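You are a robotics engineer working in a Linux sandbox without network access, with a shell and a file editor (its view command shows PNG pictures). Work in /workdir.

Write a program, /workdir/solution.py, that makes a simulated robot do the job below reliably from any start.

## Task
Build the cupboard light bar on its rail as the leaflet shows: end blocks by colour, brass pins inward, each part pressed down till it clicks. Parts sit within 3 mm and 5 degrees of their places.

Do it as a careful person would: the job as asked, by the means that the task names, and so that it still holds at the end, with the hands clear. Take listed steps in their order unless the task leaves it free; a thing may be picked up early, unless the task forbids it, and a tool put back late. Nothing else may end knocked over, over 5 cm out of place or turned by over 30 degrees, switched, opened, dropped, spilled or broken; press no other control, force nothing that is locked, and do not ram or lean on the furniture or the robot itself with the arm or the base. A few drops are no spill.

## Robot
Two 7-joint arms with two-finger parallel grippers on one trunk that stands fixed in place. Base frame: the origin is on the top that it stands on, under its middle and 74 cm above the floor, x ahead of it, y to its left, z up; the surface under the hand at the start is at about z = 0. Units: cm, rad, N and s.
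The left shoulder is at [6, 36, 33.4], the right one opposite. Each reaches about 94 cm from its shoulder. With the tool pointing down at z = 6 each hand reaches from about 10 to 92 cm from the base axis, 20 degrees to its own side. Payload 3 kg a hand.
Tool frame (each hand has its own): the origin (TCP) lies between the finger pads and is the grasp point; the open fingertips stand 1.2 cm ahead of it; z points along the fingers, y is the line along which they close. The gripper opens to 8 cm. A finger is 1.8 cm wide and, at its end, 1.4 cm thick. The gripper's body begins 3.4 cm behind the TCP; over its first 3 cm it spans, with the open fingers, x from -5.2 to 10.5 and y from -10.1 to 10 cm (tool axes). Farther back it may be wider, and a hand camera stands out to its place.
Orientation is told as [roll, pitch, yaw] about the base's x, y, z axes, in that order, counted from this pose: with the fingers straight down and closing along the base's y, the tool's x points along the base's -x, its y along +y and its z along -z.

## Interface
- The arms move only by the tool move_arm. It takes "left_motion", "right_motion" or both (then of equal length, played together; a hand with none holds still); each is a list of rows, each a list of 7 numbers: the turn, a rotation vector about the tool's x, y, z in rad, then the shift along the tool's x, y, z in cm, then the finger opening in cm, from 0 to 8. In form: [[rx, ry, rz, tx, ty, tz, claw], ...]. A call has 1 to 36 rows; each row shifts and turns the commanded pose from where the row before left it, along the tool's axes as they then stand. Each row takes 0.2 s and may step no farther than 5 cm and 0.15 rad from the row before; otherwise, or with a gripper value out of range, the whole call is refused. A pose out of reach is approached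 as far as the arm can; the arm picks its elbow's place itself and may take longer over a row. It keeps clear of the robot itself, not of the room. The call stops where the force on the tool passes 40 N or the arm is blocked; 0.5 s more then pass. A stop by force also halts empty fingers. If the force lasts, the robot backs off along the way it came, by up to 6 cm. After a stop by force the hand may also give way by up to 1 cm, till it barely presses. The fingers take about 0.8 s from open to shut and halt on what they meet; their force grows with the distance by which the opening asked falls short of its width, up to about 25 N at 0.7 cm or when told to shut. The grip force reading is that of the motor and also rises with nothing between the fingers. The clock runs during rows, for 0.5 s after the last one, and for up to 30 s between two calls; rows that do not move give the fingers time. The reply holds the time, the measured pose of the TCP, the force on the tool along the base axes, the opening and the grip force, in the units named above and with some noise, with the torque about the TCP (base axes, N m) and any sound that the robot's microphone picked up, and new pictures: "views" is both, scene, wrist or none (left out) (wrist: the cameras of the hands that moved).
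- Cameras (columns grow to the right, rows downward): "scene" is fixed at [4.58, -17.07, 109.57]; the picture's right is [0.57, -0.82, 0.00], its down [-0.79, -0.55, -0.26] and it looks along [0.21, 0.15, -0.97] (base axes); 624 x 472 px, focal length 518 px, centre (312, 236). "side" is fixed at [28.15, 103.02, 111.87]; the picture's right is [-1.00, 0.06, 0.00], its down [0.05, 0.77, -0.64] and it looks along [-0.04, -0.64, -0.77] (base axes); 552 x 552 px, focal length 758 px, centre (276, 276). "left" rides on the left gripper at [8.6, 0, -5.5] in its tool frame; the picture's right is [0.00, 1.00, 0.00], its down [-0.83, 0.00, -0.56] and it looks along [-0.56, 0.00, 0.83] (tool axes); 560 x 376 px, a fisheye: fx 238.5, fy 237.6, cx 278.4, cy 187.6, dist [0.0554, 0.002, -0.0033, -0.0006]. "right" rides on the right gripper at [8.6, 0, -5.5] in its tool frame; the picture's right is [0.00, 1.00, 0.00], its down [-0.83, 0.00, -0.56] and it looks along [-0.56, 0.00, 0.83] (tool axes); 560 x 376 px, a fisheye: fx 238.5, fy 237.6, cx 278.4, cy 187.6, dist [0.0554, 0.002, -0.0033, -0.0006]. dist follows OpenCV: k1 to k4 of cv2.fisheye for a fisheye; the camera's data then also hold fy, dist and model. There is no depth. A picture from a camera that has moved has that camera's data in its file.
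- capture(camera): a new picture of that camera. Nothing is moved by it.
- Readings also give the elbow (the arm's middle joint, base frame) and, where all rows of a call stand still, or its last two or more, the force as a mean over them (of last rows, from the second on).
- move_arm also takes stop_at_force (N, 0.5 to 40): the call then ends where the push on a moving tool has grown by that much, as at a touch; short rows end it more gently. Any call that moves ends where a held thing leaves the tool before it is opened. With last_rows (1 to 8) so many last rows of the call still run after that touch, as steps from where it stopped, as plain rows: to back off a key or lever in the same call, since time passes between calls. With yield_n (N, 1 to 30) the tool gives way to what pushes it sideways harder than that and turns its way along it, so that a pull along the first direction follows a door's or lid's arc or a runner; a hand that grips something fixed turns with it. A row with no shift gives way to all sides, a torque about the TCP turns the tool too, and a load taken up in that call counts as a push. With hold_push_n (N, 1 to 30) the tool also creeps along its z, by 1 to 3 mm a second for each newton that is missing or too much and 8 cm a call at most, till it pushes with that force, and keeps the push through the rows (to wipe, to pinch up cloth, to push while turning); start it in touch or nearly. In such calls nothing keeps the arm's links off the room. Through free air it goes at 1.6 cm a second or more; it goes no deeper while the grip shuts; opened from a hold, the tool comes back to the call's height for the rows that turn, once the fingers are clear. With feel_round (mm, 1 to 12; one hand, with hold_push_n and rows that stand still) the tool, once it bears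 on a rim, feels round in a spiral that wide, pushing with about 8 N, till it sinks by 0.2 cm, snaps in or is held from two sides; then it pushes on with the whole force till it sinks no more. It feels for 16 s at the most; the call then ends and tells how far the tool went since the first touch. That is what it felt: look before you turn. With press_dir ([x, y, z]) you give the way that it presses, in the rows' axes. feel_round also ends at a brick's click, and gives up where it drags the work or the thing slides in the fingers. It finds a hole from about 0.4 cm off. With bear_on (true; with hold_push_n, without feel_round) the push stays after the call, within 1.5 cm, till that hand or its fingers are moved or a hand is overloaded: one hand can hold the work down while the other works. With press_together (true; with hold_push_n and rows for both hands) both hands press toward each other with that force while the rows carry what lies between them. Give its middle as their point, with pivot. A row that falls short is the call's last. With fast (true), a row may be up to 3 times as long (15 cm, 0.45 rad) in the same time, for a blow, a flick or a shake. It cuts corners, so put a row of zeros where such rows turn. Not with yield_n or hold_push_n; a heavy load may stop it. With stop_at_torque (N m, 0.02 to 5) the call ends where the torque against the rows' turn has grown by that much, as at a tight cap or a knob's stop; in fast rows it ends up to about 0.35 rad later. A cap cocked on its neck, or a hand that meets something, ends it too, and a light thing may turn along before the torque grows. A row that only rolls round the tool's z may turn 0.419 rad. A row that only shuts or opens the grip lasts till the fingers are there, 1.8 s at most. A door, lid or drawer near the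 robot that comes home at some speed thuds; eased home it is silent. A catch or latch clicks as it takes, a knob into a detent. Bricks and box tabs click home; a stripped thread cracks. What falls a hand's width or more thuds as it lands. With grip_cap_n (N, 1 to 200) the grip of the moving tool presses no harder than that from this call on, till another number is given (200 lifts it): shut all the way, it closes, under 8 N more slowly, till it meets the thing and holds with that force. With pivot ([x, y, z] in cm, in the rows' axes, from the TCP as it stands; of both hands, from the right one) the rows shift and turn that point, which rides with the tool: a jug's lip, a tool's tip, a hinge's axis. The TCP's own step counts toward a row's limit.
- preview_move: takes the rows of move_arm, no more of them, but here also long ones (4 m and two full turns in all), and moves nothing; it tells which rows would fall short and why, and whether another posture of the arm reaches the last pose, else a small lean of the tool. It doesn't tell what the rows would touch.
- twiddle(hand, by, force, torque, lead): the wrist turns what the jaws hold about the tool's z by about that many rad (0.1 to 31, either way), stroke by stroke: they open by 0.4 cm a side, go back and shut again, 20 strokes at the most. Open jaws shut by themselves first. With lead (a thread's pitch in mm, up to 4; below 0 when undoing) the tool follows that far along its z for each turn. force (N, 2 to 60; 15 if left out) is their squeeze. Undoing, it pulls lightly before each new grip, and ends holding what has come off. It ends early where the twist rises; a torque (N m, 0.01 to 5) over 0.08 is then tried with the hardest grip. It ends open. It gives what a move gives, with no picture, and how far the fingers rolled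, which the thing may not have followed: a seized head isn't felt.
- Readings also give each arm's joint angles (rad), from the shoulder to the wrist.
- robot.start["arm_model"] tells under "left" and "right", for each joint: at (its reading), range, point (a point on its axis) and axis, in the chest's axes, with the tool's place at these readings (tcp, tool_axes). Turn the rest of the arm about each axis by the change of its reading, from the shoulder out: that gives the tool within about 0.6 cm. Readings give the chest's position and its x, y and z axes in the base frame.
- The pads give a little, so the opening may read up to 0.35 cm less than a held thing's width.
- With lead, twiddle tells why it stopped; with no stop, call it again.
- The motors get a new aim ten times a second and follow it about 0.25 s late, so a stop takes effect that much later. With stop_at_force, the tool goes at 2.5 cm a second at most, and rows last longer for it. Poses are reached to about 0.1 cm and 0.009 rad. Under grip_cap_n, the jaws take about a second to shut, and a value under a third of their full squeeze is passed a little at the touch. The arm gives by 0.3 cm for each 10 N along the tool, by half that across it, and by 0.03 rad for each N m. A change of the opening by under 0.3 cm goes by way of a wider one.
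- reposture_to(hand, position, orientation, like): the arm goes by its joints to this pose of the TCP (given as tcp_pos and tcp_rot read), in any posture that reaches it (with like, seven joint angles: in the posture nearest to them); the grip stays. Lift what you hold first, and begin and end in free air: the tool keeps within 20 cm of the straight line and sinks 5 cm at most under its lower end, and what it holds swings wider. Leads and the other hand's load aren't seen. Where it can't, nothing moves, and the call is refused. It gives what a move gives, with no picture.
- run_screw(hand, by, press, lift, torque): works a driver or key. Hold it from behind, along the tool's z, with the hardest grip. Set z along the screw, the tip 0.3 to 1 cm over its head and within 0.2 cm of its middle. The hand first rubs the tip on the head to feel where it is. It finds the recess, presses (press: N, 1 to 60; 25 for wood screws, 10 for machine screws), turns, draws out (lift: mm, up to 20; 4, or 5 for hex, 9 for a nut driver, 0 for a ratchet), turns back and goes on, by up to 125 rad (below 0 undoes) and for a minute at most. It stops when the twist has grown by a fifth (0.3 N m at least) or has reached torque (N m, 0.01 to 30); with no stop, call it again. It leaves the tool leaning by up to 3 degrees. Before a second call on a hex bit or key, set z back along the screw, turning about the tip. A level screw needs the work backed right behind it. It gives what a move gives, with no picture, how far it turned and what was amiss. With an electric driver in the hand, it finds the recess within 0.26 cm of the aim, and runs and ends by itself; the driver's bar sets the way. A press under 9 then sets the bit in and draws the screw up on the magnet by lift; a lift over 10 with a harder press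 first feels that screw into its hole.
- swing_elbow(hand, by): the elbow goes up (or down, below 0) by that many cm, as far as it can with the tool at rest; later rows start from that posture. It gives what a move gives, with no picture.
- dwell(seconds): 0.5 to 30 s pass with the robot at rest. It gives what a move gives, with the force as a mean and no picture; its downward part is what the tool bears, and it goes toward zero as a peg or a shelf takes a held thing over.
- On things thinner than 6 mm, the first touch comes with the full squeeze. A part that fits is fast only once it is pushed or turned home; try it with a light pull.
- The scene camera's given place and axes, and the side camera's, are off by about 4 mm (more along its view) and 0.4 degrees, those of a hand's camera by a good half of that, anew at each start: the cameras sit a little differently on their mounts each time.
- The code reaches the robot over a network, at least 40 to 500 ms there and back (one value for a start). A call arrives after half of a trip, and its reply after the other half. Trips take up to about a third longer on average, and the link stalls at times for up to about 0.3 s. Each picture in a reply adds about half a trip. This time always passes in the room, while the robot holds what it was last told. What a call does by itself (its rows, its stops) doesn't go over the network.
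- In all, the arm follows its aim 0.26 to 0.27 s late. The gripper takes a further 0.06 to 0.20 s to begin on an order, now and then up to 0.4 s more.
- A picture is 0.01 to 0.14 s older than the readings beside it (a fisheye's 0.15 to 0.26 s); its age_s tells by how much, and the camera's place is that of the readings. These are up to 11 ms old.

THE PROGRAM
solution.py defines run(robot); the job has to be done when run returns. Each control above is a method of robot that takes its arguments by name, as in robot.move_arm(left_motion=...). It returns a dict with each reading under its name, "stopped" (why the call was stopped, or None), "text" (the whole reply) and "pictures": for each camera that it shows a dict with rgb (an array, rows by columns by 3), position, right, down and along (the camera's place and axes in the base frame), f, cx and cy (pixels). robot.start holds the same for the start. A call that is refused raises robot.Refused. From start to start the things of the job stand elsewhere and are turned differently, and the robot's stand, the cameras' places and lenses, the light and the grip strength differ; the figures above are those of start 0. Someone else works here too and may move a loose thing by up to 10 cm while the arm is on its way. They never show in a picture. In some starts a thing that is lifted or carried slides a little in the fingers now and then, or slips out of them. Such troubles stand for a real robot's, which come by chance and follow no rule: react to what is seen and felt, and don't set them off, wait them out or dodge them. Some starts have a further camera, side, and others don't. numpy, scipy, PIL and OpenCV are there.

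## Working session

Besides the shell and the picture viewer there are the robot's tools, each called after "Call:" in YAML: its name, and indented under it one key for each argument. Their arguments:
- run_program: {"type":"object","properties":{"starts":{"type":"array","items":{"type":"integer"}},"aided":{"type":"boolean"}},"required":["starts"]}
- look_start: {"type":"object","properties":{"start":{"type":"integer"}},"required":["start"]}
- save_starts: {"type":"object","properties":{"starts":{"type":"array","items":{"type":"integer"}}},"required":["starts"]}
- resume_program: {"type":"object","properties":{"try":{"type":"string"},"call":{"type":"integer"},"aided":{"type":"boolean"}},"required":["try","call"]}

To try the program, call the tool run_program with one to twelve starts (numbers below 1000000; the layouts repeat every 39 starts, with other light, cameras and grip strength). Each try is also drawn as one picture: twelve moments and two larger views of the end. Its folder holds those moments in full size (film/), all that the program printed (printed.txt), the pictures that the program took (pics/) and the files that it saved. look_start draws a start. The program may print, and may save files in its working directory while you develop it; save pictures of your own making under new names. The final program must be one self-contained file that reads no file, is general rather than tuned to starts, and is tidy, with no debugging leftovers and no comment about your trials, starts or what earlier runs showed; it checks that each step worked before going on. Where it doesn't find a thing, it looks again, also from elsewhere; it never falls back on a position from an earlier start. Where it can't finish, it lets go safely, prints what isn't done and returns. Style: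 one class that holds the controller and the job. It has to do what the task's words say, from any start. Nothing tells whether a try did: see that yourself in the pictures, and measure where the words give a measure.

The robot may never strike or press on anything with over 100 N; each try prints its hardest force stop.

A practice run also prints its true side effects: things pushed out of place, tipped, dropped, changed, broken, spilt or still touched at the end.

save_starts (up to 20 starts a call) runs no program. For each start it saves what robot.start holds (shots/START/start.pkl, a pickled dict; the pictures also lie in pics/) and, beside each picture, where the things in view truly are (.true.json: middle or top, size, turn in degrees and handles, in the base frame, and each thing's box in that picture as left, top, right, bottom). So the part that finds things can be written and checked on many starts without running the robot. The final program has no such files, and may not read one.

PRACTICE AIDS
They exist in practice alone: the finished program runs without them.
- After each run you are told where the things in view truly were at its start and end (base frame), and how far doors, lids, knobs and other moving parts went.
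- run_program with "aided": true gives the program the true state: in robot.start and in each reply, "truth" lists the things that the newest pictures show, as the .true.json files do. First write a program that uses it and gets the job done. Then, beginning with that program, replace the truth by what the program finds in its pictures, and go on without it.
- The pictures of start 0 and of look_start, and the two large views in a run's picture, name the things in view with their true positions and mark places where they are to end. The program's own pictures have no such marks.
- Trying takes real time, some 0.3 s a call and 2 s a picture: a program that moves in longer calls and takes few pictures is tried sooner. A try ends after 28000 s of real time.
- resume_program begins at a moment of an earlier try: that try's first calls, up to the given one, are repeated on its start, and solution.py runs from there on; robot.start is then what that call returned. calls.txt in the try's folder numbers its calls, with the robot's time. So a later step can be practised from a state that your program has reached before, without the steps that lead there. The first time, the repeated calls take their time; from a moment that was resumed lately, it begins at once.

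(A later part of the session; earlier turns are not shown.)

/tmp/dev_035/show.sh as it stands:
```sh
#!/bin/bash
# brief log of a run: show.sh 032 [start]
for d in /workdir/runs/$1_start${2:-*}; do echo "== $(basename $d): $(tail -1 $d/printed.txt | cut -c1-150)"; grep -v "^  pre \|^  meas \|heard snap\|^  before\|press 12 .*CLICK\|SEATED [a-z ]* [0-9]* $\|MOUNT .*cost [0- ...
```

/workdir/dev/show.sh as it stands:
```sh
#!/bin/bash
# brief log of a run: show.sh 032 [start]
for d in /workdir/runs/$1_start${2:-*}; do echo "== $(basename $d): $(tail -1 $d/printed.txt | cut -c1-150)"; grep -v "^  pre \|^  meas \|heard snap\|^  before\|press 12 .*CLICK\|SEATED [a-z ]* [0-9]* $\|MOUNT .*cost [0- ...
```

Call:
run_program:
  starts: [16,30,23,6,17,18,19,20,22,24]

```text
start 16: the program ran to its end; ended at 1958 s after 1017 calls; force stops 0; side effects: none; picture: runs/037_start16/film.png
truly, at the start (base frame, cm): light rail middle [20.5, 5.0, 0.6], turned 88.0 degrees; lamp module middle [37.3, 40.7, 1.1], turned 91.0 degrees; lamp module middle [43.8, 31.6, 1.1], turned 98.0 degrees; lamp module middle [30.4, 12.2, 1.1], turned -104.0 degrees; lamp module middle [34.3, -13.7, 1.1], turned -92.0 degrees; power block middle [47.2, 21.5, 1.1], turned 90.0 degrees; sensor block middle [42.3, -11.8, 1.1], turned -22.0 degrees; link piece middle [59.8, 34.3, 0.7], turned -116.0 degrees; link piece middle [17.4, 34.0, 0.7], turned 178.0 degrees; link piece middle [41.6, -18.0, 0.7], turned -11.0 degrees; link piece middle [41.6, -24.7, 0.7], turned 3.0 degrees; link piece middle [31.1, 36.4, 0.7], turned 168.0 degrees; opal cover middle [31.3, 23.9, 1.2], turned -105.0 degrees; opal cover middle [41.6, 10.9, 1.2], turned 36.0 degrees; opal cover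 middle [40.3, 1.8, 1.2], turned 15.0 degrees; opal cover middle [52.8, -18.8, 1.2], turned 174.0 degrees
truly, at the end (base frame, cm): light rail middle [22.3, 2.7, 0.6], turned 88.0 degrees; lamp module middle [21.6, -12.3, 1.6], turned -92.0 degrees; lamp module middle [22.1, -2.3, 1.6], turned 88.0 degrees; lamp module middle [22.9, 17.6, 1.6], turned -92.0 degrees; lamp module middle [22.5, 7.7, 1.6], turned 87.0 degrees; power block middle [21.3, -19.4, 1.6], turned 88.0 degrees; sensor block middle [23.2, 24.7, 1.6], turned 87.0 degrees; link piece middle [22.7, 12.7, 2.6], turned 88.0 degrees; link piece middle [21.8, -7.3, 2.6], turned -93.0 degrees; link piece middle [22.3, 2.7, 2.6], turned -92.0 degrees; link piece middle [21.4, -17.3, 2.6], turned -93.0 degrees; link piece middle [23.1, 22.6, 2.6], turned 88.0 degrees; opal cover middle [21.6, -12.3, 1.7], turned -93.0 degrees; opal cover middle [22.1, -2.3, 1.7], turned 88.0 degrees; opal cover middle [22.5, 7.7, 1.7], turned 88.0 degrees; opal cover middle [22.9, 17.6, 1.7], turned 88.0 degrees
Setback: there is no way to the next part.
The cover did not click in at -5 cm along the rail.
The cover did not click in at -15 cm along the rail.
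The cover did not click in at 15 cm along the rail.
Setback: the cover did not get there.
The light bar is built.

start 30: the program ran to its end; ended at 2765 s after 1184 calls; force stops 0; side effects: none; picture: runs/037_start30/film.png
truly, at the start (base frame, cm): light rail middle [28.5, 15.5, 0.6], turned -90.0 degrees; lamp module middle [38.3, 52.2, 1.1], turned -5.0 degrees; lamp module middle [36.4, 23.8, 1.1], turned -87.0 degrees; lamp module middle [11.8, 19.5, 1.1], turned 78.0 degrees; lamp module middle [37.4, 10.3, 1.1], turned -104.0 degrees; power block middle [43.6, 44.8, 1.1], turned -146.0 degrees; sensor block middle [24.6, -15.4, 1.1], turned -101.0 degrees; link piece middle [53.4, 43.0, 0.7], turned 65.0 degrees; link piece middle [43.5, 2.2, 0.7], turned 13.0 degrees; link piece middle [20.2, -5.0, 0.7], turned 46.0 degrees; link piece middle [46.8, -16.1, 0.7], turned -83.0 degrees; link piece middle [15.8, 41.1, 0.7], turned -24.0 degrees; opal cover middle [44.6, 18.9, 1.2], turned -83.0 degrees; opal cover middle [37.3, 33.9, 1.2], turned 155.0 degrees; opal cover middle [21.1, 6.6, 1.2], turned -113.0 degrees; opal cover middle [40.1, -9.2, 1.2], turned 108.0 degrees
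truly, at the end (base frame, cm): light rail middle [31.0, 20.6, 0.6], turned -93.0 degrees; lamp module middle [31.8, 35.6, 1.6], turned -93.0 degrees; lamp module middle [30.7, 15.6, 1.6], turned -93.0 degrees; lamp module middle [31.3, 25.6, 1.6], turned 87.0 degrees; lamp module middle [30.2, 5.6, 1.6], turned -93.0 degrees; power block middle [32.2, 42.7, 1.6], turned -93.0 degrees; sensor block middle [29.8, -1.4, 1.6], turned -93.0 degrees; link piece middle [31.0, 20.6, 2.6], turned 87.0 degrees; link piece middle [23.6, 4.3, 0.9], turned -157.0 degrees; link piece middle [29.9, 0.7, 2.6], turned 87.0 degrees; link piece middle [31.5, 30.6, 2.6], turned -93.0 degrees; link piece middle [32.1, 40.6, 2.6], turned -93.0 degrees; opal cover middle [31.8, 35.6, 1.7], turned 87.0 degrees; opal cover middle [31.3, 25.6, 1.7], turned 87.0 degrees; opal cover middle [30.7, 15.6, 1.7], turned -93.0 degrees; opal cover middle [30.2, 5.6, 1.7], turned 87.0 degrees
Setback: the link is not in the hand.
Setback: the fingers met something.
Setback: the fingers met something.
Setback: the fingers met something.
Setback: the fingers met something.
Setback: the fingers met something.
Setback: the fingers met something.
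Setback: the fingers met something.
The cover did not click in at 5 cm along the rail.
Setback: the fingers met something.
Not done: a joint near a link may be loose.

start 23: the program ran to its end; ended at 1911 s after 958 calls; force stops 1, the hardest at 40 N; side effects: none; picture: runs/037_start23/film.png
truly, at the start (base frame, cm): light rail middle [19.6, 20.1, 0.6], turned -90.0 degrees; lamp module middle [46.4, 40.3, 1.1], turned -173.0 degrees; lamp module middle [27.1, 53.3, 1.1], turned 169.0 degrees; lamp module middle [27.1, 9.8, 1.1], turned -98.0 degrees; lamp module middle [25.0, -6.2, 1.1], turned -90.0 degrees; power block middle [36.7, 28.0, 1.1], turned -164.0 degrees; sensor block middle [35.2, -15.1, 1.1], turned 170.0 degrees; link piece middle [41.7, 48.1, 0.7], turned -112.0 degrees; link piece middle [29.6, 35.6, 0.7], turned -176.0 degrees; link piece middle [7.5, -11.4, 0.7], turned -134.0 degrees; link piece middle [33.5, -9.0, 0.7], turned -121.0 degrees; link piece middle [26.2, 43.3, 0.7], turned -16.0 degrees; opal cover middle [27.8, 26.5, 1.2], turned 22.0 degrees; opal cover middle [8.9, 24.3, 1.2], turned -1.0 degrees; opal cover middle [33.9, 6.8, 1.2], turned -109.0 degrees; opal cover middle [34.6, -3.0, 1.2], turned -176.0 degrees
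truly, at the end (base frame, cm): light rail middle [23.8, 19.6, 0.6], turned -104.0 degrees; lamp module middle [25.0, 24.4, 1.6], turned -104.0 degrees; lamp module middle [27.4, 34.1, 1.6], turned 76.0 degrees; lamp module middle [22.5, 14.7, 1.6], turned -104.0 degrees; lamp module middle [20.1, 5.0, 1.6], turned -104.0 degrees; power block middle [29.2, 41.0, 1.6], turned -104.0 degrees; sensor block middle [18.3, -1.9, 1.6], turned -104.0 degrees; link piece middle [28.7, 39.0, 2.6], turned -105.0 degrees; link piece middle [21.3, 9.9, 2.6], turned -104.0 degrees; link piece middle [26.2, 29.3, 2.6], turned -105.0 degrees; link piece middle [18.9, 0.2, 2.6], turned -104.0 degrees; link piece middle [23.8, 19.6, 2.6], turned 76.0 degrees; opal cover middle [27.4, 34.1, 1.7], turned -104.0 degrees; opal cover middle [25.0, 24.4, 1.7], turned 76.0 degrees; opal cover middle [22.5, 14.7, 1.7], turned -104.0 degrees; opal cover middle [20.1, 5.0, 1.7], turned -104.0 degrees
Setback: the arm was stopped on its way.
Setback: the link is not where it was.
Setback: the link did not get there.
The cover did not click in at 5 cm along the rail.
The cover did not click in at -5 cm along the rail.
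The cover did not click in at 15 cm along the rail.
The light bar is built.

start 6: the program ran to its end; ended at 1000 s after 491 calls; force stops 0; side effects: none; picture: runs/037_start6/film.png
truly, at the start (base frame, cm): light rail middle [27.7, 53.8, 0.6], turned -90.0 degrees; lamp module middle [34.9, 70.7, 1.1], turned -75.0 degrees; lamp module middle [8.2, 78.7, 1.1], turned 9.0 degrees; lamp module middle [37.4, 51.6, 1.1], turned 71.0 degrees; lamp module middle [36.0, 36.9, 1.1], turned -110.0 degrees; power block middle [49.1, 83.0, 1.1], turned 62.0 degrees; sensor block middle [39.0, 28.0, 1.1], turned 12.0 degrees; link piece middle [37.6, 84.2, 0.7], turned -165.0 degrees; link piece middle [20.2, 72.9, 0.7], turned -13.0 degrees; link piece middle [43.3, 42.3, 0.7], turned -83.0 degrees; link piece middle [46.5, 50.7, 0.7], turned -167.0 degrees; link piece middle [34.9, 61.3, 0.7], turned -27.0 degrees; opal cover middle [44.8, 63.7, 1.2], turned 124.0 degrees; opal cover middle [20.0, 84.7, 1.2], turned -120.0 degrees; opal cover middle [13.6, 58.8, 1.2], turned 130.0 degrees; opal cover middle [52.8, 25.1, 1.2], turned 25.0 degrees
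truly, at the end (base frame, cm): light rail middle [27.8, 54.2, 0.6], turned -89.0 degrees; lamp module middle [27.7, 69.2, 1.6], turned -89.0 degrees; lamp module middle [28.0, 39.2, 1.6], turned 91.0 degrees; lamp module middle [27.8, 59.2, 1.6], turned 91.0 degrees; lamp module middle [27.9, 49.2, 1.6], turned -89.0 degrees; power block middle [27.6, 76.3, 1.6], turned -89.0 degrees; sensor block middle [28.1, 32.1, 1.6], turned -89.0 degrees; link piece middle [27.8, 54.2, 2.6], turned -89.0 degrees; link piece middle [27.6, 74.2, 2.6], turned -90.0 degrees; link piece middle [28.1, 34.2, 2.6], turned -89.0 degrees; link piece middle [27.9, 44.2, 2.6], turned -89.0 degrees; link piece middle [27.7, 64.2, 2.6], turned -89.0 degrees; opal cover middle [27.7, 69.2, 1.7], turned 90.0 degrees; opal cover middle [27.8, 59.2, 1.7], turned 91.0 degrees; opal cover middle [27.9, 49.2, 1.7], turned 91.0 degrees; opal cover middle [28.0, 39.2, 1.7], turned 90.0 degrees
Setback: the link is not where it was.
The cover did not click in at -15 cm along the rail.
The light bar is built.

start 17: the program ran to its end; ended at 1177 s after 654 calls; force stops 0; side effects: none; picture: runs/037_start17/film.png
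truly, at the start (base frame, cm): light rail middle [28.5, 5.5, 0.6], turned -90.0 degrees; lamp module middle [35.7, 23.6, 1.1], turned -90.0 degrees; lamp module middle [39.8, 6.9, 1.1], turned -91.0 degrees; lamp module middle [16.6, 20.0, 1.1], turned -136.0 degrees; lamp module middle [42.9, -21.7, 1.1], turned -159.0 degrees; power block middle [32.8, 38.3, 1.1], turned 174.0 degrees; sensor block middle [18.8, -28.0, 1.1], turned -91.0 degrees; link piece middle [47.4, 31.2, 0.7], turned 179.0 degrees; link piece middle [34.0, -3.8, 0.7], turned 100.0 degrees; link piece middle [51.5, -27.5, 0.7], turned -71.0 degrees; link piece middle [43.6, -14.9, 0.7], turned 36.0 degrees; link piece middle [26.5, 37.9, 0.7], turned -46.0 degrees; opal cover middle [45.6, 25.2, 1.2], turned 36.0 degrees; opal cover middle [54.5, 40.6, 1.2], turned 39.0 degrees; opal cover middle [16.1, -4.1, 1.2], turned -138.0 degrees; opal cover middle [40.5, -6.9, 1.2], turned 11.0 degrees
truly, at the end (base frame, cm): light rail middle [28.7, 5.0, 0.6], turned -91.0 degrees; lamp module middle [28.6, 0.0, 1.6], turned -90.0 degrees; lamp module middle [28.5, -10.0, 1.6], turned -91.0 degrees; lamp module middle [28.8, 20.0, 1.6], turned -91.0 degrees; lamp module middle [28.7, 10.0, 1.6], turned -91.0 degrees; power block middle [28.9, 27.1, 1.6], turned -91.0 degrees; sensor block middle [28.4, -17.1, 1.6], turned -90.0 degrees; link piece middle [28.8, 15.0, 2.6], turned -91.0 degrees; link piece middle [28.6, -5.0, 2.6], turned 89.0 degrees; link piece middle [28.7, 5.0, 2.6], turned -91.0 degrees; link piece middle [28.5, -15.0, 2.6], turned 90.0 degrees; link piece middle [28.9, 25.0, 2.6], turned 89.0 degrees; opal cover middle [28.8, 20.0, 1.7], turned 89.0 degrees; opal cover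 middle [28.7, 10.0, 1.7], turned 89.0 degrees; opal cover middle [28.6, 0.0, 1.7], turned -91.0 degrees; opal cover middle [28.5, -10.0, 1.7], turned 90.0 degrees
Setback: the lamp is not where it was.
The cover did not click in at 5 cm along the rail.
The cover did not click in at -5 cm along the rail.
The cover did not click in at -15 cm along the rail.
The light bar is built.

start 18: the program ran to its end; ended at 1210 s after 580 calls; force stops 0; side effects: none; picture: runs/037_start18/film.png
truly, at the start (base frame, cm): light rail middle [29.3, 7.7, 0.6], turned -89.0 degrees; lamp module middle [48.8, 41.1, 1.1], turned -143.0 degrees; lamp module middle [20.4, 17.4, 1.1], turned 46.0 degrees; lamp module middle [35.8, 7.9, 1.1], turned -93.0 degrees; lamp module middle [35.9, -12.0, 1.1], turned -82.0 degrees; power block middle [35.9, 34.4, 1.1], turned 79.0 degrees; sensor block middle [28.4, -24.6, 1.1], turned 92.0 degrees; link piece middle [35.8, 24.6, 0.7], turned -121.0 degrees; link piece middle [13.6, 26.7, 0.7], turned 58.0 degrees; link piece middle [55.7, -19.1, 0.7], turned -62.0 degrees; link piece middle [50.0, -17.6, 0.7], turned -167.0 degrees; link piece middle [37.7, 15.7, 0.7], turned -174.0 degrees; opal cover middle [42.4, 24.0, 1.2], turned 89.0 degrees; opal cover middle [16.5, 5.8, 1.2], turned -54.0 degrees; opal cover middle [43.9, -3.6, 1.2], turned -117.0 degrees; opal cover middle [38.5, -22.0, 1.2], turned -7.0 degrees
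truly, at the end (base frame, cm): light rail middle [29.3, 7.3, 0.6], turned -89.0 degrees; lamp module middle [28.9, 22.3, 1.6], turned -89.0 degrees; lamp module middle [29.1, 12.3, 1.6], turned 91.0 degrees; lamp module middle [29.4, 2.3, 1.6], turned -89.0 degrees; lamp module middle [29.6, -7.7, 1.6], turned -89.0 degrees; power block middle [28.8, 29.4, 1.6], turned -89.0 degrees; sensor block middle [29.7, -14.8, 1.6], turned -89.0 degrees; link piece middle [29.0, 17.3, 2.6], turned -89.0 degrees; link piece middle [28.8, 27.3, 2.6], turned 92.0 degrees; link piece middle [29.7, -12.7, 2.6], turned -89.0 degrees; link piece middle [29.5, -2.7, 2.6], turned -89.0 degrees; link piece middle [29.3, 7.3, 2.6], turned -89.0 degrees; opal cover middle [28.9, 22.3, 1.7], turned 91.0 degrees; opal cover middle [29.1, 12.3, 1.7], turned -89.0 degrees; opal cover middle [29.4, 2.3, 1.7], turned -89.0 degrees; opal cover middle [29.6, -7.7, 1.7], turned -89.0 degrees
The light bar is built.

start 19: the program ran to its end; ended at 1613 s after 697 calls; force stops 0; side effects: none; picture: runs/037_start19/film.png
truly, at the start (base frame, cm): light rail middle [28.3, 10.1, 0.6], turned -90.0 degrees; lamp module middle [21.6, 37.8, 1.1], turned -84.0 degrees; lamp module middle [35.6, 23.0, 1.1], turned -97.0 degrees; lamp module middle [18.1, 1.3, 1.1], turned 72.0 degrees; lamp module middle [36.1, -1.9, 1.1], turned 55.0 degrees; power block middle [39.2, 46.8, 1.1], turned 87.0 degrees; sensor block middle [40.5, -12.3, 1.1], turned 74.0 degrees; link piece middle [21.6, 28.4, 0.7], turned 95.0 degrees; link piece middle [45.8, 42.3, 0.7], turned 105.0 degrees; link piece middle [52.1, -18.6, 0.7], turned 165.0 degrees; link piece middle [36.4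, -19.4, 0.7], turned -110.0 degrees; link piece middle [33.9, 46.9, 0.7], turned 168.0 degrees; opal cover middle [44.4, 34.7, 1.2], turned 23.0 degrees; opal cover middle [42.8, 23.4, 1.2], turned 59.0 degrees; opal cover middle [35.3, 8.7, 1.2], turned -76.0 degrees; opal cover middle [46.0, -1.0, 1.2], turned -69.0 degrees
truly, at the end (base frame, cm): light rail middle [28.2, 9.8, 0.6], turned -91.0 degrees; lamp module middle [23.6, 39.5, 1.1], turned -84.0 degrees; lamp module middle [28.2, 4.8, 1.6], turned -90.0 degrees; lamp module middle [28.3, 14.8, 1.6], turned 89.0 degrees; lamp module middle [28.1, -5.2, 1.6], turned 90.0 degrees; power block middle [39.2, 46.8, 1.1], turned 87.0 degrees; sensor block middle [41.2, -12.8, 1.1], turned 57.0 degrees; link piece middle [21.6, 28.4, 0.7], turned 95.0 degrees; link piece middle [45.8, 42.3, 0.7], turned 105.0 degrees; link piece middle [52.1, -18.6, 0.7], turned 165.0 degrees; link piece middle [36.4, -19.4, 0.7], turned -110.0 degrees; link piece middle [33.9, 46.9, 0.7], turned 168.0 degrees; opal cover middle [44.4, 34.7, 1.2], turned 23.0 degrees; opal cover middle [42.8, 23.4, 1.2], turned 59.0 degrees; opal cover middle [35.3, 8.7, 1.2], turned -76.0 degrees; opal cover middle [46.0, -1.0, 1.2], turned -69.0 degrees
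Setback: the lamp is not where it was.
Setback: there is no way to the next part.
Setback: there is no way to the next part.
Setback: there is no way to the next part.
Setback: there is no way to the next part.
Not done: a lamp is not mounted; a power block is not mounted; a sensor block is not mounted; a link is not mounted; a link is not mounted; a link is not mounted; a link is not mounted; a link is not mounted; a cover is not mounted; a cover is not mounted; a cover is not mounted; a cover is not mounted.

start 20: the program ran to its end; ended at 1248 s after 588 calls; force stops 1, the hardest at 40 N; side effects: none; picture: runs/037_start20/film.png
truly, at the start (base frame, cm): light rail middle [30.6, 7.1, 0.6], turned -90.0 degrees; lamp module middle [48.2, 29.0, 1.1], turned -112.0 degrees; lamp module middle [37.4, 11.0, 1.1], turned -88.0 degrees; lamp module middle [36.9, -2.1, 1.1], turned -102.0 degrees; lamp module middle [36.5, -16.1, 1.1], turned -90.0 degrees; power block middle [45.5, 40.9, 1.1], turned -163.0 degrees; sensor block middle [23.4, -16.8, 1.1], turned -24.0 degrees; link piece middle [44.7, 14.3, 0.7], turned 73.0 degrees; link piece middle [23.7, 10.9, 0.7], turned -27.0 degrees; link piece middle [46.0, -22.8, 0.7], turned 71.0 degrees; link piece middle [55.2, -28.5, 0.7], turned -135.0 degrees; link piece middle [44.8, 20.2, 0.7], turned 59.0 degrees; opal cover middle [13.5, 21.9, 1.2], turned 46.0 degrees; opal cover middle [44.6, -10.3, 1.2], turned 122.0 degrees; opal cover middle [45.4, 5.8, 1.2], turned -78.0 degrees; opal cover middle [19.3, -3.2, 1.2], turned 145.0 degrees
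truly, at the end (base frame, cm): light rail middle [30.6, 7.0, 0.6], turned -90.0 degrees; lamp module middle [30.6, 22.0, 1.6], turned -90.0 degrees; lamp module middle [30.5, 2.0, 1.6], turned -90.0 degrees; lamp module middle [30.5, -8.0, 1.6], turned -90.0 degrees; lamp module middle [30.6, 12.0, 1.6], turned -90.0 degrees; power block middle [30.7, 29.1, 1.6], turned -90.0 degrees; sensor block middle [30.5, -15.1, 1.6], turned -90.0 degrees; link piece middle [30.6, 27.0, 2.6], turned 89.0 degrees; link piece middle [30.6, 7.0, 2.6], turned -90.0 degrees; link piece middle [30.5, -13.0, 2.6], turned 90.0 degrees; link piece middle [30.5, -3.0, 2.6], turned -90.0 degrees; link piece middle [30.6, 17.0, 2.6], turned 90.0 degrees; opal cover middle [30.6, 22.0, 1.7], turned 90.0 degrees; opal cover middle [30.6, 12.0, 1.7], turned 90.0 degrees; opal cover middle [30.5, 2.0, 1.7], turned -90.0 degrees; opal cover middle [30.5, -8.0, 1.7], turned 90.0 degrees
Setback: the link is not in the hand.
The cover did not click in at 5 cm along the rail.
The cover did not click in at -5 cm along the rail.
The cover did not click in at -15 cm along the rail.
The cover did not click in at 5 cm along the rail.
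The light bar is built.

start 22: the program ran to its end; ended at 1538 s after 714 calls; force stops 0; side effects: none; picture: runs/037_start22/film.png
truly, at the start (base frame, cm): light rail middle [28.5, 5.5, 0.6], turned -90.0 degrees; lamp module middle [55.5, 36.9, 1.1], turned 38.0 degrees; lamp module middle [36.9, 10.5, 1.1], turned 81.0 degrees; lamp module middle [19.2, 0.7, 1.1], turned -152.0 degrees; lamp module middle [34.0, -12.3, 1.1], turned -87.0 degrees; power block middle [33.8, 38.9, 1.1], turned -62.0 degrees; sensor block middle [33.9, -25.0, 1.1], turned -112.0 degrees; link piece middle [23.4, 11.5, 0.7], turned 90.0 degrees; link piece middle [20.4, 25.3, 0.7], turned -99.0 degrees; link piece middle [43.4, -19.2, 0.7], turned 4.0 degrees; link piece middle [16.7, -17.7, 0.7], turned 142.0 degrees; link piece middle [24.7, 35.9, 0.7], turned 150.0 degrees; opal cover middle [42.0, 28.5, 1.2], turned -156.0 degrees; opal cover middle [45.6, 11.4, 1.2], turned -106.0 degrees; opal cover middle [39.6, -0.2, 1.2], turned -53.0 degrees; opal cover middle [43.2, -11.6, 1.2], turned 179.0 degrees
truly, at the end (base frame, cm): light rail middle [28.8, 5.9, 0.6], turned -90.0 degrees; lamp module middle [29.0, -9.1, 1.6], turned 90.0 degrees; lamp module middle [28.7, 20.9, 1.6], turned 90.0 degrees; lamp module middle [28.8, 10.9, 1.6], turned -90.0 degrees; lamp module middle [28.9, 0.9, 1.6], turned -90.0 degrees; power block middle [28.7, 28.0, 1.6], turned -90.0 degrees; sensor block middle [29.0, -16.2, 1.6], turned -90.0 degrees; link piece middle [28.8, 5.9, 2.6], turned 91.0 degrees; link piece middle [28.8, 15.9, 2.6], turned 90.0 degrees; link piece middle [28.9, -4.1, 2.6], turned 91.0 degrees; link piece middle [29.0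, -14.1, 2.6], turned 91.0 degrees; link piece middle [28.7, 25.9, 2.6], turned 90.0 degrees; opal cover middle [28.7, 20.9, 1.7], turned -90.0 degrees; opal cover middle [28.8, 10.9, 1.7], turned -90.0 degrees; opal cover middle [28.9, 0.9, 1.7], turned -90.0 degrees; opal cover middle [29.0, -9.1, 1.7], turned -90.0 degrees
Setback: there is no way to the next part.
Setback: the link is not in the hand.
The light bar is built.

start 24: the program ran to its end; ended at 1272 s after 640 calls; force stops 0; side effects: none; picture: runs/037_start24/film.png
truly, at the start (base frame, cm): light rail middle [28.5, 5.5, 0.6], turned -90.0 degrees; lamp module middle [16.9, 20.4, 1.1], turned 115.0 degrees; lamp module middle [38.7, 13.3, 1.1], turned -174.0 degrees; lamp module middle [20.6, 1.4, 1.1], turned -126.0 degrees; lamp module middle [39.6, -18.5, 1.1], turned -90.0 degrees; power block middle [24.6, 36.5, 1.1], turned -170.0 degrees; sensor block middle [18.3, -26.3, 1.1], turned -20.0 degrees; link piece middle [54.5, 43.6, 0.7], turned 53.0 degrees; link piece middle [43.8, -6.8, 0.7], turned 104.0 degrees; link piece middle [20.8, -12.5, 0.7], turned -165.0 degrees; link piece middle [47.1, -25.4, 0.7], turned -36.0 degrees; link piece middle [18.3, 12.6, 0.7], turned 169.0 degrees; opal cover middle [37.0, 30.9, 1.2], turned -97.0 degrees; opal cover middle [51.0, 32.6, 1.2], turned -37.0 degrees; opal cover middle [37.4, 5.7, 1.2], turned -135.0 degrees; opal cover middle [36.7, -7.5, 1.2], turned -52.0 degrees
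truly, at the end (base frame, cm): light rail middle [28.5, 5.3, 0.6], turned -90.0 degrees; lamp module middle [28.6, 20.3, 1.6], turned 90.0 degrees; lamp module middle [28.6, 10.3, 1.6], turned -90.0 degrees; lamp module middle [28.5, 0.3, 1.6], turned -90.0 degrees; lamp module middle [28.5, -9.7, 1.6], turned -90.0 degrees; power block middle [28.6, 27.4, 1.6], turned -90.0 degrees; sensor block middle [28.5, -16.8, 1.6], turned -91.0 degrees; link piece middle [28.6, 25.3, 2.6], turned -90.0 degrees; link piece middle [28.6, 15.3, 2.6], turned 90.0 degrees; link piece middle [28.5, -14.7, 2.6], turned -90.0 degrees; link piece middle [28.5, -4.7, 2.6], turned -90.0 degrees; link piece middle [28.5, 5.3, 2.6], turned 90.0 degrees; opal cover middle [28.6, 20.3, 1.7], turned -90.0 degrees; opal cover middle [28.6, 10.3, 1.7], turned -90.0 degrees; opal cover middle [28.5, 0.3, 1.7], turned -91.0 degrees; opal cover middle [28.5, -9.7, 1.7], turned -91.0 degrees
The cover did not click in at 5 cm along the rail.
The cover did not click in at -5 cm along the rail.
The cover did not click in at -15 cm along the rail.
The light bar is built.
```

```bash
awk 'NR%8==0' /tmp/mem.log | head -12; cd /workdir/dev; for s in 19 30; do W=175 ./show.sh 037 $s; done
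```

```text
05:02:32 1864 MB load 2.72 4 3 189 4 3 190 4 3 229 4 3 198 4 3 189 4 3 190 4 3 226 4 3 189 4 3 189 4 3 190 
05:06:32 2107 MB load 2.38 4 3 218 4 3 220 4 3 252 4 3 207 4 3 218 4 3 190 4 3 226 4 3 219 4 3 218 4 3 246 
05:10:33 2333 MB load 2.49 4 3 248 4 3 249 4 3 252 4 3 257 4 3 219 4 3 242 4 3 234 4 3 258 4 3 218 4 3 247 
05:14:34 2358 MB load 1.38 4 3 248 4 3 249 4 3 238 4 3 266 4 3 248 4 3 242 4 3 244 4 3 267 4 3 267 4 3 196 
05:18:34 2439 MB load 2.21 4 3 202 4 3 268 4 3 279 4 3 266 4 3 260 4 3 242 4 3 251 4 3 267 4 3 267 4 3 243 
05:22:35 2282 MB load 2.31 4 3 202 4 3 271 4 3 288 4 3 269 4 3 260 4 3 253 4 3 267 4 3 267 4 3 243 
05:26:36 1622 MB load 2.20 4 3 202 4 3 280 4 3 230 4 3 269 4 3 253 4 3 281 
05:30:37 1508 MB load 1.06 4 3 280 4 3 278 4 3 269 4 3 267 4 3 281 
05:34:37 946 MB load 0.44 4 3 238 4 3 278 4 3 207 
05:38:38 994 MB load 0.21 4 3 282 4 3 278 4 3 214 
05:42:38 604 MB load 0.29 4 3 282 
05:46:38 597 MB load 0.21 4 3 289 
== 037_start19: Not done: a lamp is not mounted; a power block is not mounted; a sensor block is not mounted; a link is not mounted; a link is not mounted; a link is 
61 survey #1 views 14 loose 15 lost 0 seated 0 wall 75.0 rail [28.22 10.1 ] -90.4 sup 0.76 goal False cpu 17
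  80 SETBACK the lamp is not where it was right (array([36.16, -1.88,  7.32]), 3.7)
140 survey #3 views 14 loose 15 lost 0 seated 0 wall 74.5 rail [28.21 10.11] -90.4 sup 0.75 goal False cpu 38
  279 it found no way there; nothing moved
  304 looked round #13 [21.52 37.86] 6
304 SLIDE lamp [21.5 37.9] -> [23.6 35.7  0. ]  right cost 34.8 grip [-2.2  0.3  2.8] [-0.38  0.  ] [-0.38  0.  ] q [ 0.5  1.3  1.1  1.5 -0.9  0.8 -0.8]
  321 PREVIEW right hand would fall short: row 1 (row 1: the arm would meet the other arm; short by 25.6 cm and 0.0 rad; another posture of the arm reaches the last pose)
  321 plan fails
321 SLIDE lamp [21.5 37.9] -> [23.6 35.7  0. ]  left cost 36.8 grip [-0.2 -0.2  2.9] [0.85 0.  ] [0.85 0.  ] q [ 0.3  0.  -0.1  3.  -0.4  1.  -0.1]
  354 slid [ 1.94 -2.02  0.  ] of [ 2.03 -2.14 -0.  ]
412 survey #15 views 14 loose 12 lost 0 seated 3 wall 74.5 rail [28.19  9.83] -90.5 sup 0.83 goal False cpu 79
412 SLIDE lamp [23.2 36.1] -> [23.7 37.4 -0. ]  right cost 46.6 grip [-0.1 -0.1  2.9] [0.7 0. ] [0.7 0. ] q [1.2 0.9 0.  1.5 1.  0.8 1.2]
  455 slid [0.4  1.39 0.  ] of [0.42 1.39 0.  ]
518 survey #17 views 14 loose 12 lost 0 seated 3 wall 74.5 rail [28.21  9.83] -90.4 sup 0.82 goal False cpu 103
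518 SLIDE lamp [23.6 37.4] -> [23.6 40.4  0. ]  left cost 36.5 grip [-0.2 -0.2  2.9] [0.85 0.  ] [0.85 0.  ] q [ 0.2  0.   0.   2.9 -0.4  1.  -0.1]
  558 slid [-0.06  2.97 -0.01] of [-0.06  3.01  0.  ]
617 survey #19 views 14 loose 12 lost 0 seated 3 wall 74.5 rail [28.2   9.83] -90.5 sup 0.84 goal False cpu 123
617 SLIDE lamp [23.6 39.2] -> [19.7 35.3  0. ]  right cost 34.8 grip [-2.4  0.1  2.9] [-0.55  0.  ] [-0.55  0.  ] q [ 0.7  1.1  0.8  1.5 -0.2  0.6 -1.2]
  659 slid [-3.83 -3.64  0.01] of [-3.94 -3.76  0.  ]
  663 REPLY ['right hand out of reach, approached as far as the arm can: row 5 (row 5: the arm would meet the other arm; short by 1.4 cm and 0.0 rad)']
  664 REPLY ['right hand out of reach, approached as far as the arm can: row 1 (row 1: the arm would meet the other arm; short by 3.6 cm and 0.0 rad)']
724 survey #21 views 14 loose 12 lost 0 seated 3 wall 74.5 rail [28.2   9.83] -90.5 sup 0.84 goal False cpu 144
724 SLIDE lamp [19.8 35.6] -> [19.2 37.  -0. ]  right cost 36.2 grip [-2.4  0.1  2.9] [-0.55  0.  ] [-0.55  0.  ] q [ 0.6  1.   0.8  1.7 -0.2  0.5 -1.2]
  760 slid [-0.56  1.31 -0.  ] of [-0.61  1.46  0.  ]
  765 REPLY ['right hand out of reach, approached as far as the arm can: row 5 (row 5: the arm would meet the other arm; short by 1.7 cm and 0.0 rad)']
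  766 REPLY ['right hand out of reach, approached as far as the arm can: row 1 (row 1: the arm would meet the other arm; short by 3.3 cm and 0.0 rad)']
826 survey #23 views 14 loose 12 lost 0 seated 3 wall 74.5 rail [28.2   9.83] -90.5 sup 0.85 goal False cpu 165
826 SLIDE lamp [19.2 36.9] -> [19.2 39.9 -0. ]  right cost 41.8 grip [-2.7 -0.9  2.9] [0.85 0.  ] [0.85 0.  ] q [1.2 0.8 0.1 1.6 1.2 0.8 1. ]
  867 slid [-0.03  3.14 -0.01] of [-0.15  3.04  0.  ]
928 survey #25 views 14 loose 12 lost 0 seated 3 wall 74.5 rail [28.19  9.83] -90.5 sup 0.84 goal False cpu 188
928 SLIDE lamp [19.1 39.6] -> [20.5 40.2 -0. ]  right cost 41.7 grip [-2.7 -0.9  2.9] [0.85 0.  ] [0.85 0.  ] q [1.2 0.9 0.1 1.5 1.2 0.8 1.1]
  975 slid [1.1  0.7  0.01] of [1.2  0.57 0.  ]
1037 survey #27 views 14 loose 12 lost 0 seated 3 wall 74.5 rail [28.19  9.83] -90.5 sup 0.84 goal False cpu 220
1037 SLIDE lamp [20.2 40.1] -> [21.6 40.7  0. ]  right cost 39.5 grip [-2.7 -0.2  2.9] [0.85 0.  ] [0.85 0.  ] q [1.2 0.9 0.1 1.5 1.2 0.8 1.1]
  1085 slid [1.11 0.64 0.  ] of [ 1.24  0.58 -0.  ]
1147 survey #29 views 14 loose 12 lost 0 seated 3 wall 74.5 rail [28.2   9.83] -90.4 sup 0.83 goal False cpu 252
1147 SLIDE lamp [21.  40.6] -> [22.  41.7  0. ]  right cost 56.2 grip [-2.7 -0.2  2.9] [0.85 0.  ] [0.85 0.  ] q [1.2 0.9 0.  1.5 1.2 0.8 1.1]
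  1200 slid [0.93 1.09 0.  ] of [0.93 1.07 0.  ]
1266 survey #31 views 14 loose 12 lost 0 seated 3 wall 74.5 rail [28.2   9.83] -90.5 sup 0.84 goal False cpu 288
1266 SLIDE lamp [21.7 41.6] -> [23.9 39.5  0. ]  right cost 70.9 grip [-2.7 -0.2  2.9] [0.85 0.  ] [0.85 0.  ] q [1.2 0.9 0.  1.4 1.2 0.8 1.1]
  1319 slid [ 1.88 -1.98 -0.01] of [ 1.96 -2.06  0.  ]
1382 survey #33 views 14 loose 12 lost 0 seated 3 wall 74.5 rail [28.2   9.83] -90.5 sup 0.84 goal False cpu 318
  1382 SETBACK there is no way to the next part right (array([ 39.39, -24.46,  33.8 ]), 8.01)
1452 survey #34 views 14 loose 12 lost 0 seated 3 wall 74.5 rail [28.2   9.83] -90.5 sup 0.82 goal False cpu 340
  1452 SETBACK there is no way to the next part right (array([ 43.19, -21.27,  33.76]), 8.01)
1522 survey #35 views 14 loose 12 lost 0 seated 3 wall 74.5 rail [28.2   9.85] -90.5 sup 0.83 goal False cpu 363
  1522 SETBACK there is no way to the next part right (array([ 42.92, -22.91,  33.8 ]), 8.01)
1594 survey #36 views 14 loose 12 lost 0 seated 3 wall 74.5 rail [28.19  9.82] -90.5 sup 0.82 goal False cpu 383
  1594 SETBACK there is no way to the next part right (array([ 45.23, -19.28,  33.79]), 8.01)
== 037_start30: Not done: a joint near a link may be loose.
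65 survey #1 views 14 loose 15 lost 0 seated 0 wall 75.0 rail [28.52 15.5 ] -90.0 sup 0.71 goal False cpu 17
  press 12 [-0.07 -0.    0.4 ]  [-0.3, 0.5, -0.8]
  157 REPLY ['the right tool went since the first touch: [-0.01, -0.02, -0.08]', 'heard: snap', 'stopped in row 3 (right hand): it sank and bears again, or is held from two si
  press feel [-0.05  0.02  0.03] CLICK [0.1, -1.0, 1.5]
  242 looked round #11 [38.34 52.14] 6
242 SLIDE lamp [38.3 52.1] -> [32.7 46.5 -0. ]  left cost 20.2 grip [-0.   0.1  2.9] [ 0.7 -0. ] [0.7 0. ] q [-0.4  0.2  0.2  2.7 -1.1  0.8 -0.4]
  280 slid [-5.64 -5.74  0.01] of [-5.69 -5.72  0.  ]
344 survey #13 views 14 loose 12 lost 0 seated 3 wall 74.5 rail [28.49 15.42] -90.0 sup 0.76 goal False cpu 54
  press 12 [-0.03  0.02  0.7 ]  [0.7, 0.2, 0.2]
  531 REPLY ['the left tool went since the first touch: [-0.13, 0.07, -0.55]', 'heard: snap', 'stopped in row 3 (left hand): it sank and bears again, or is held from two sides
  press feel [-0.1  -0.09  0.13] CLICK [-0.5, 0.0, 1.0]
  press 12 [-0.02 -0.01  0.96]  [-0.5, -1.4, 0.5]
  576 REPLY ['the left tool went since the first touch: [-0.15, 0.17, -0.79]', 'stopped in row 3 (left hand): it sank and bears again, or is held from two sides; the commanded
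  press feel [-0.18 -0.18  0.15]  [-1.1, 0.6, 4.1]
  580 REPLY ['heard: pop']
  587 SEATED link 8 CLICKS 7
587 SLIDE link [28.2  4.9] -> [28.2  4.9  1.9] up [0. 0. 1.] -> [0. 0. 1.] left cost 1.3 grip [0.  0.  2.6] [0. 0.] [0. 0.] q [ 0.9  0.  -0.   2.8 -0.   0.3 -0.6]
601 SLIDE lamp [28.2 -0.1] -> [28.2 -0.1  0.5] up [-0. -0.  1.] -> [-0. -0.  1.] left cost 0.0 grip [-0.  -0.   2.6] [0. 0.] [0. 0.] q [ 1.   0.2 -0.   2.6  0.   0.3 -2.4]
616 SLIDE lamp [28.3  9.9] -> [28.3  9.9  0.5] up [-0. -0.  1.] -> [-0. -0.  1.] right cost 0.8 grip [-0.  -0.   2.6] [0. 0.] [0. 0.] q [1.1 0.3 0.  2.4 0.  0.4 1.7]
642 SLIDE link [28.2 -5.1] -> [28.2 -5.1  1.9] up [-0. -0.  1.] -> [-0. -0.  1.] right cost 1.4 grip [-0.  -0.   2.6] [0. 0.] [0. 0.] q [ 0.9  0.  -0.   2.8  0.   0.3 -3. ]
661 SLIDE sensor block [28.1 -7.1] -> [28.1 -7.1  0.5] up [-0. -0.  1.] -> [-0. -0.  1.] left cost 3.7 grip [-1.  -0.   2.6] [0. 0.] [0. 0.] q [ 1.1  0.3  0.   2.4  0.   0.4 -
686 SLIDE lamp [28.4 19.9] -> [28.4 19.9  0.5] up [-0. -0.  1.] -> [-0. -0.  1.] left cost 4.1 grip [-0.  -0.   2.6] [0. 0.] [0. 0.] q [-0.2  0.3  1.   2.6  2.4 -0.4  0.4]
702 SLIDE lamp [28.5 29.9] -> [28.5 29.9  0.5] up [0. 0. 1.] -> [0. 0. 1.] left cost 4.2 grip [0.  0.  2.6] [0. 0.] [0. 0.] q [ 1.2  0.2 -1.1  2.8 -2.4 -0.3  1.7]
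  749 REPLY ['stopped in row 11 (left hand): the held thing left the tool; the commanded pose is now the measured one']
  749 SETBACK the link is not in the hand left (array([45.24, 34.01,  6.05]), 0.02)
  852 tumbled #31 link views 4 spot [49.58 38.66  0.7 ] middle [49.54 38.66  0.7 ] up [-0. -0.  1.] yaw 97 sup 0.97 ev 151
852 survey #32 views 14 loose 7 lost 0 seated 8 wall 74.5 rail [28.29 14.97] -90.4 sup 0.69 goal False cpu 123
  947 looked round #36 [ 46.85 -16.12] 12
947 MOUNT link [ 46.8 -16.1] -> [28.4 25.   1.9]  right cost 11.4 grip [-0.   0.   1.8] [0. 0.] [ 0. -0.] q [ 0.5  0.3 -0.   2.5  0.   0.3 -1.2]
  1006 it found no way there; nothing moved
  1026 it found no way there; nothing moved
  1036 looked round #40 [15.73 41.13] 17
1036 SLIDE link [15.7 41.1] -> [16.8 40.1  0. ]  right cost 90.9 grip [-0.4 -0.4  3.3] [-0.68 -0.45] [-0.68 -0.45] q [ 0.9  1.4  0.8  0.9  0.   1.2 -2.4]
  1081 slid [ 0.93 -0.91 -0.01] of [ 1.06 -1.07  0.  ]
1150 survey #42 views 14 loose 5 lost 0 seated 10 wall 74.5 rail [28.23 15.09] -90.5 sup 0.71 goal False cpu 183
1150 SLIDE link [16.7 40.2] -> [17.7 39.1  0. ]  left cost 64.9 grip [-1.2  0.7  3.2] [ 0.85 -0.3 ] [ 0.85 -0.3 ] q [-2.   1.   1.4  2.9 -1.   1.6  0.3]
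  1188 PREVIEW left hand would fall short: row 1 (row 1: the arm would meet the robot's body; short by 6.4 cm and 0.0 rad; no clear posture reaches the last pose from here; it
  1188 plan fails
1188 SLIDE link [16.7 40.2] -> [18.2 40.2  0. ]  right cost 66.0 grip [-0.4 -0.5  3.3] [-0.68 -0.45] [-0.68 -0.45] q [ 0.8  1.3  0.8  1.1  0.   1.  -2.4]
  1226 slid [1.44 0.06 0.01] of [1.51 0.06 0.  ]
1297 survey #44 views 14 loose 5 lost 0 seated 10 wall 74.5 rail [28.24 15.08] -90.5 sup 0.71 goal False cpu 220
1297 LAY link [18.2 40.4] -> [38.  41.1  0. ]  left cost 32.2 grip [-0.8 -0.2  2.1] [ 0.7  -0.15] [ 0.7  -0.15] q [-2.   1.   1.4  3.  -1.2  1.6  0.3]
  1333 it found no way there; nothing moved
  1337 PREVIEW left hand would fall short: row 1 (row 1: the arm would meet the robot's body; short by 5.4 cm and 0.0 rad; no clear posture reaches the last pose from here; it
  1337 plan fails
1337 LAY link [18.2 40.4] -> [40.  39.1  0. ]  left cost 40.9 grip [-0.4 -0.2  2.1] [ 0.7  -0.15] [ 0.7  -0.15] q [-2.   0.6  1.5  3.  -0.9  1.2  0.2]
  1337 it found no way there; nothing moved
  1337 PREVIEW left hand would fall short: row 13 (row 13: the arm would meet the robot's body; short by 0.5 cm and 0.0 rad; another posture of the arm reaches the last pose)
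  1337 plan fails
1337 SLIDE link [18.2 40.4] -> [19.2 39.3  0. ]  right cost 49.0 grip [-0.3  1.1  3. ] [ 0.85 -0.15] [ 0.85 -0.15] q [1.2 1.1 0.  1.1 0.9 1.2 1.3]
  1372 slid [ 1.06 -0.98 -0.02] of [ 1.   -1.03 -0.  ]
1444 survey #46 views 14 loose 5 lost 0 seated 10 wall 75.0 rail [28.23 15.1 ] -90.5 sup 0.72 goal False cpu 255
1444 LAY link [19.2 39.5] -> [38.  41.1  0. ]  right cost 24.3 grip [-0.8 -0.   2. ] [-0.38  0.  ] [-0.38  0.  ] q [ 0.6  1.4  1.2  1.2 -1.   1.1 -1.1]
  1591 SETBACK the fingers met something right (array([20.91,  6.69,  3.01]), 4.51)
1658 survey #52 views 14 loose 4 lost 0 seated 11 wall 75.0 rail [28.27 15.17] -90.5 sup 0.72 goal False cpu 300
  1687 SETBACK the fingers met something right (array([21.07,  6.56,  3.01]), 4.48)
  1803 tumbled #54 cover views 4 spot [21.04  6.67  1.15] middle [21.    6.68  1.15] up [ 0. -0.  1.] yaw 67 sup 0.81 ev 177
1803 survey #55 views 14 loose 4 lost 0 seated 11 wall 74.5 rail [28.27 15.17] -90.6 sup 0.71 goal False cpu 336
  1826 SETBACK the fingers met something left (array([21.03,  6.66,  3.04]), 4.47)
1890 survey #57 views 14 loose 4 lost 0 seated 11 wall 74.5 rail [28.28 15.17] -90.5 sup 0.71 goal False cpu 353
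  1968 SETBACK the fingers met something left (array([20.94,  6.73,  3.04]), 4.5)
  2078 tumbled #62 cover views 4 spot [21.06  6.69  1.15] middle [21.02  6.69  1.15] up [-0.  0.  1.] yaw -113 sup 0.81 ev 225
2078 survey #63 views 14 loose 3 lost 0 seated 12 wall 74.5 rail [28.28 15.16] -90.5 sup 0.70 goal False cpu 388
  2152 SETBACK the fingers met something right (array([21.02,  6.72,  3.01]), 4.5)
2216 survey #68 views 14 loose 2 lost 0 seated 13 wall 75.0 rail [28.29 15.04] -90.5 sup 0.71 goal False cpu 410
  2240 SETBACK the fingers met something right (array([21.04,  6.68,  3.02]), 4.5)
  2346 tumbled #70 cover views 4 spot [21.07  6.7   1.15] middle [21.02  6.68  1.15] up [ 0. -0.  1.] yaw 67 sup 0.84 ev 192
2346 survey #71 views 14 loose 2 lost 0 seated 13 wall 74.5 rail [28.3  15.06] -90.6 sup 0.70 goal False cpu 441
  2368 SETBACK the fingers met something left (array([21.1 ,  6.73,  3.03]), 4.49)
2433 survey #73 views 14 loose 2 lost 0 seated 13 wall 74.5 rail [28.28 15.05] -90.5 sup 0.70 goal False cpu 460
2433 MOUNT cover [44.6 18.8] -> [28.2 10.1  0.5]  right cost 10.1 grip [ 1.  -0.   2.4] [0.25 0.  ] [0.25 0.  ] q [ 1.   0.8 -0.1  1.5 -0.1  1.1 -0.6]
  press 12 [ 0.09  0.06 -0.  ]  [-0.5, 0.1, 2.1]
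2516 MOUNT cover [21.   6.7] -> [28.2 10.   0.5]  left cost 10.9 grip [-0.   0.   2.2] [0. 0.] [ 0. -0.] q [-0.5  0.4  1.3  2.8 -1.1  0.4 -3.3]
  2534 it found no way there; nothing moved
  2543 SETBACK the fingers met something left (array([21.02,  6.62,  3.01]), 4.5)
  2655 tumbled #80 cover views 4 spot [21.05  6.68  1.15] middle [21.02  6.69  1.15] up [ 0. -0.  1.] yaw 67 sup 0.85 ev 251
2655 survey #81 views 14 loose 1 lost 0 seated 14 wall 76.0 rail [30.97 20.49] -93.1 sup 0.70 goal False cpu 493
2655 LAY cover [21.   6.7] -> [38.  12.5  0. ]  right cost 5.8 grip [0.  0.  2.2] [0. 0.] [0. 0.] q [ 0.6  0.3  0.5  2.5 -0.4  0.4 -1.2]
```

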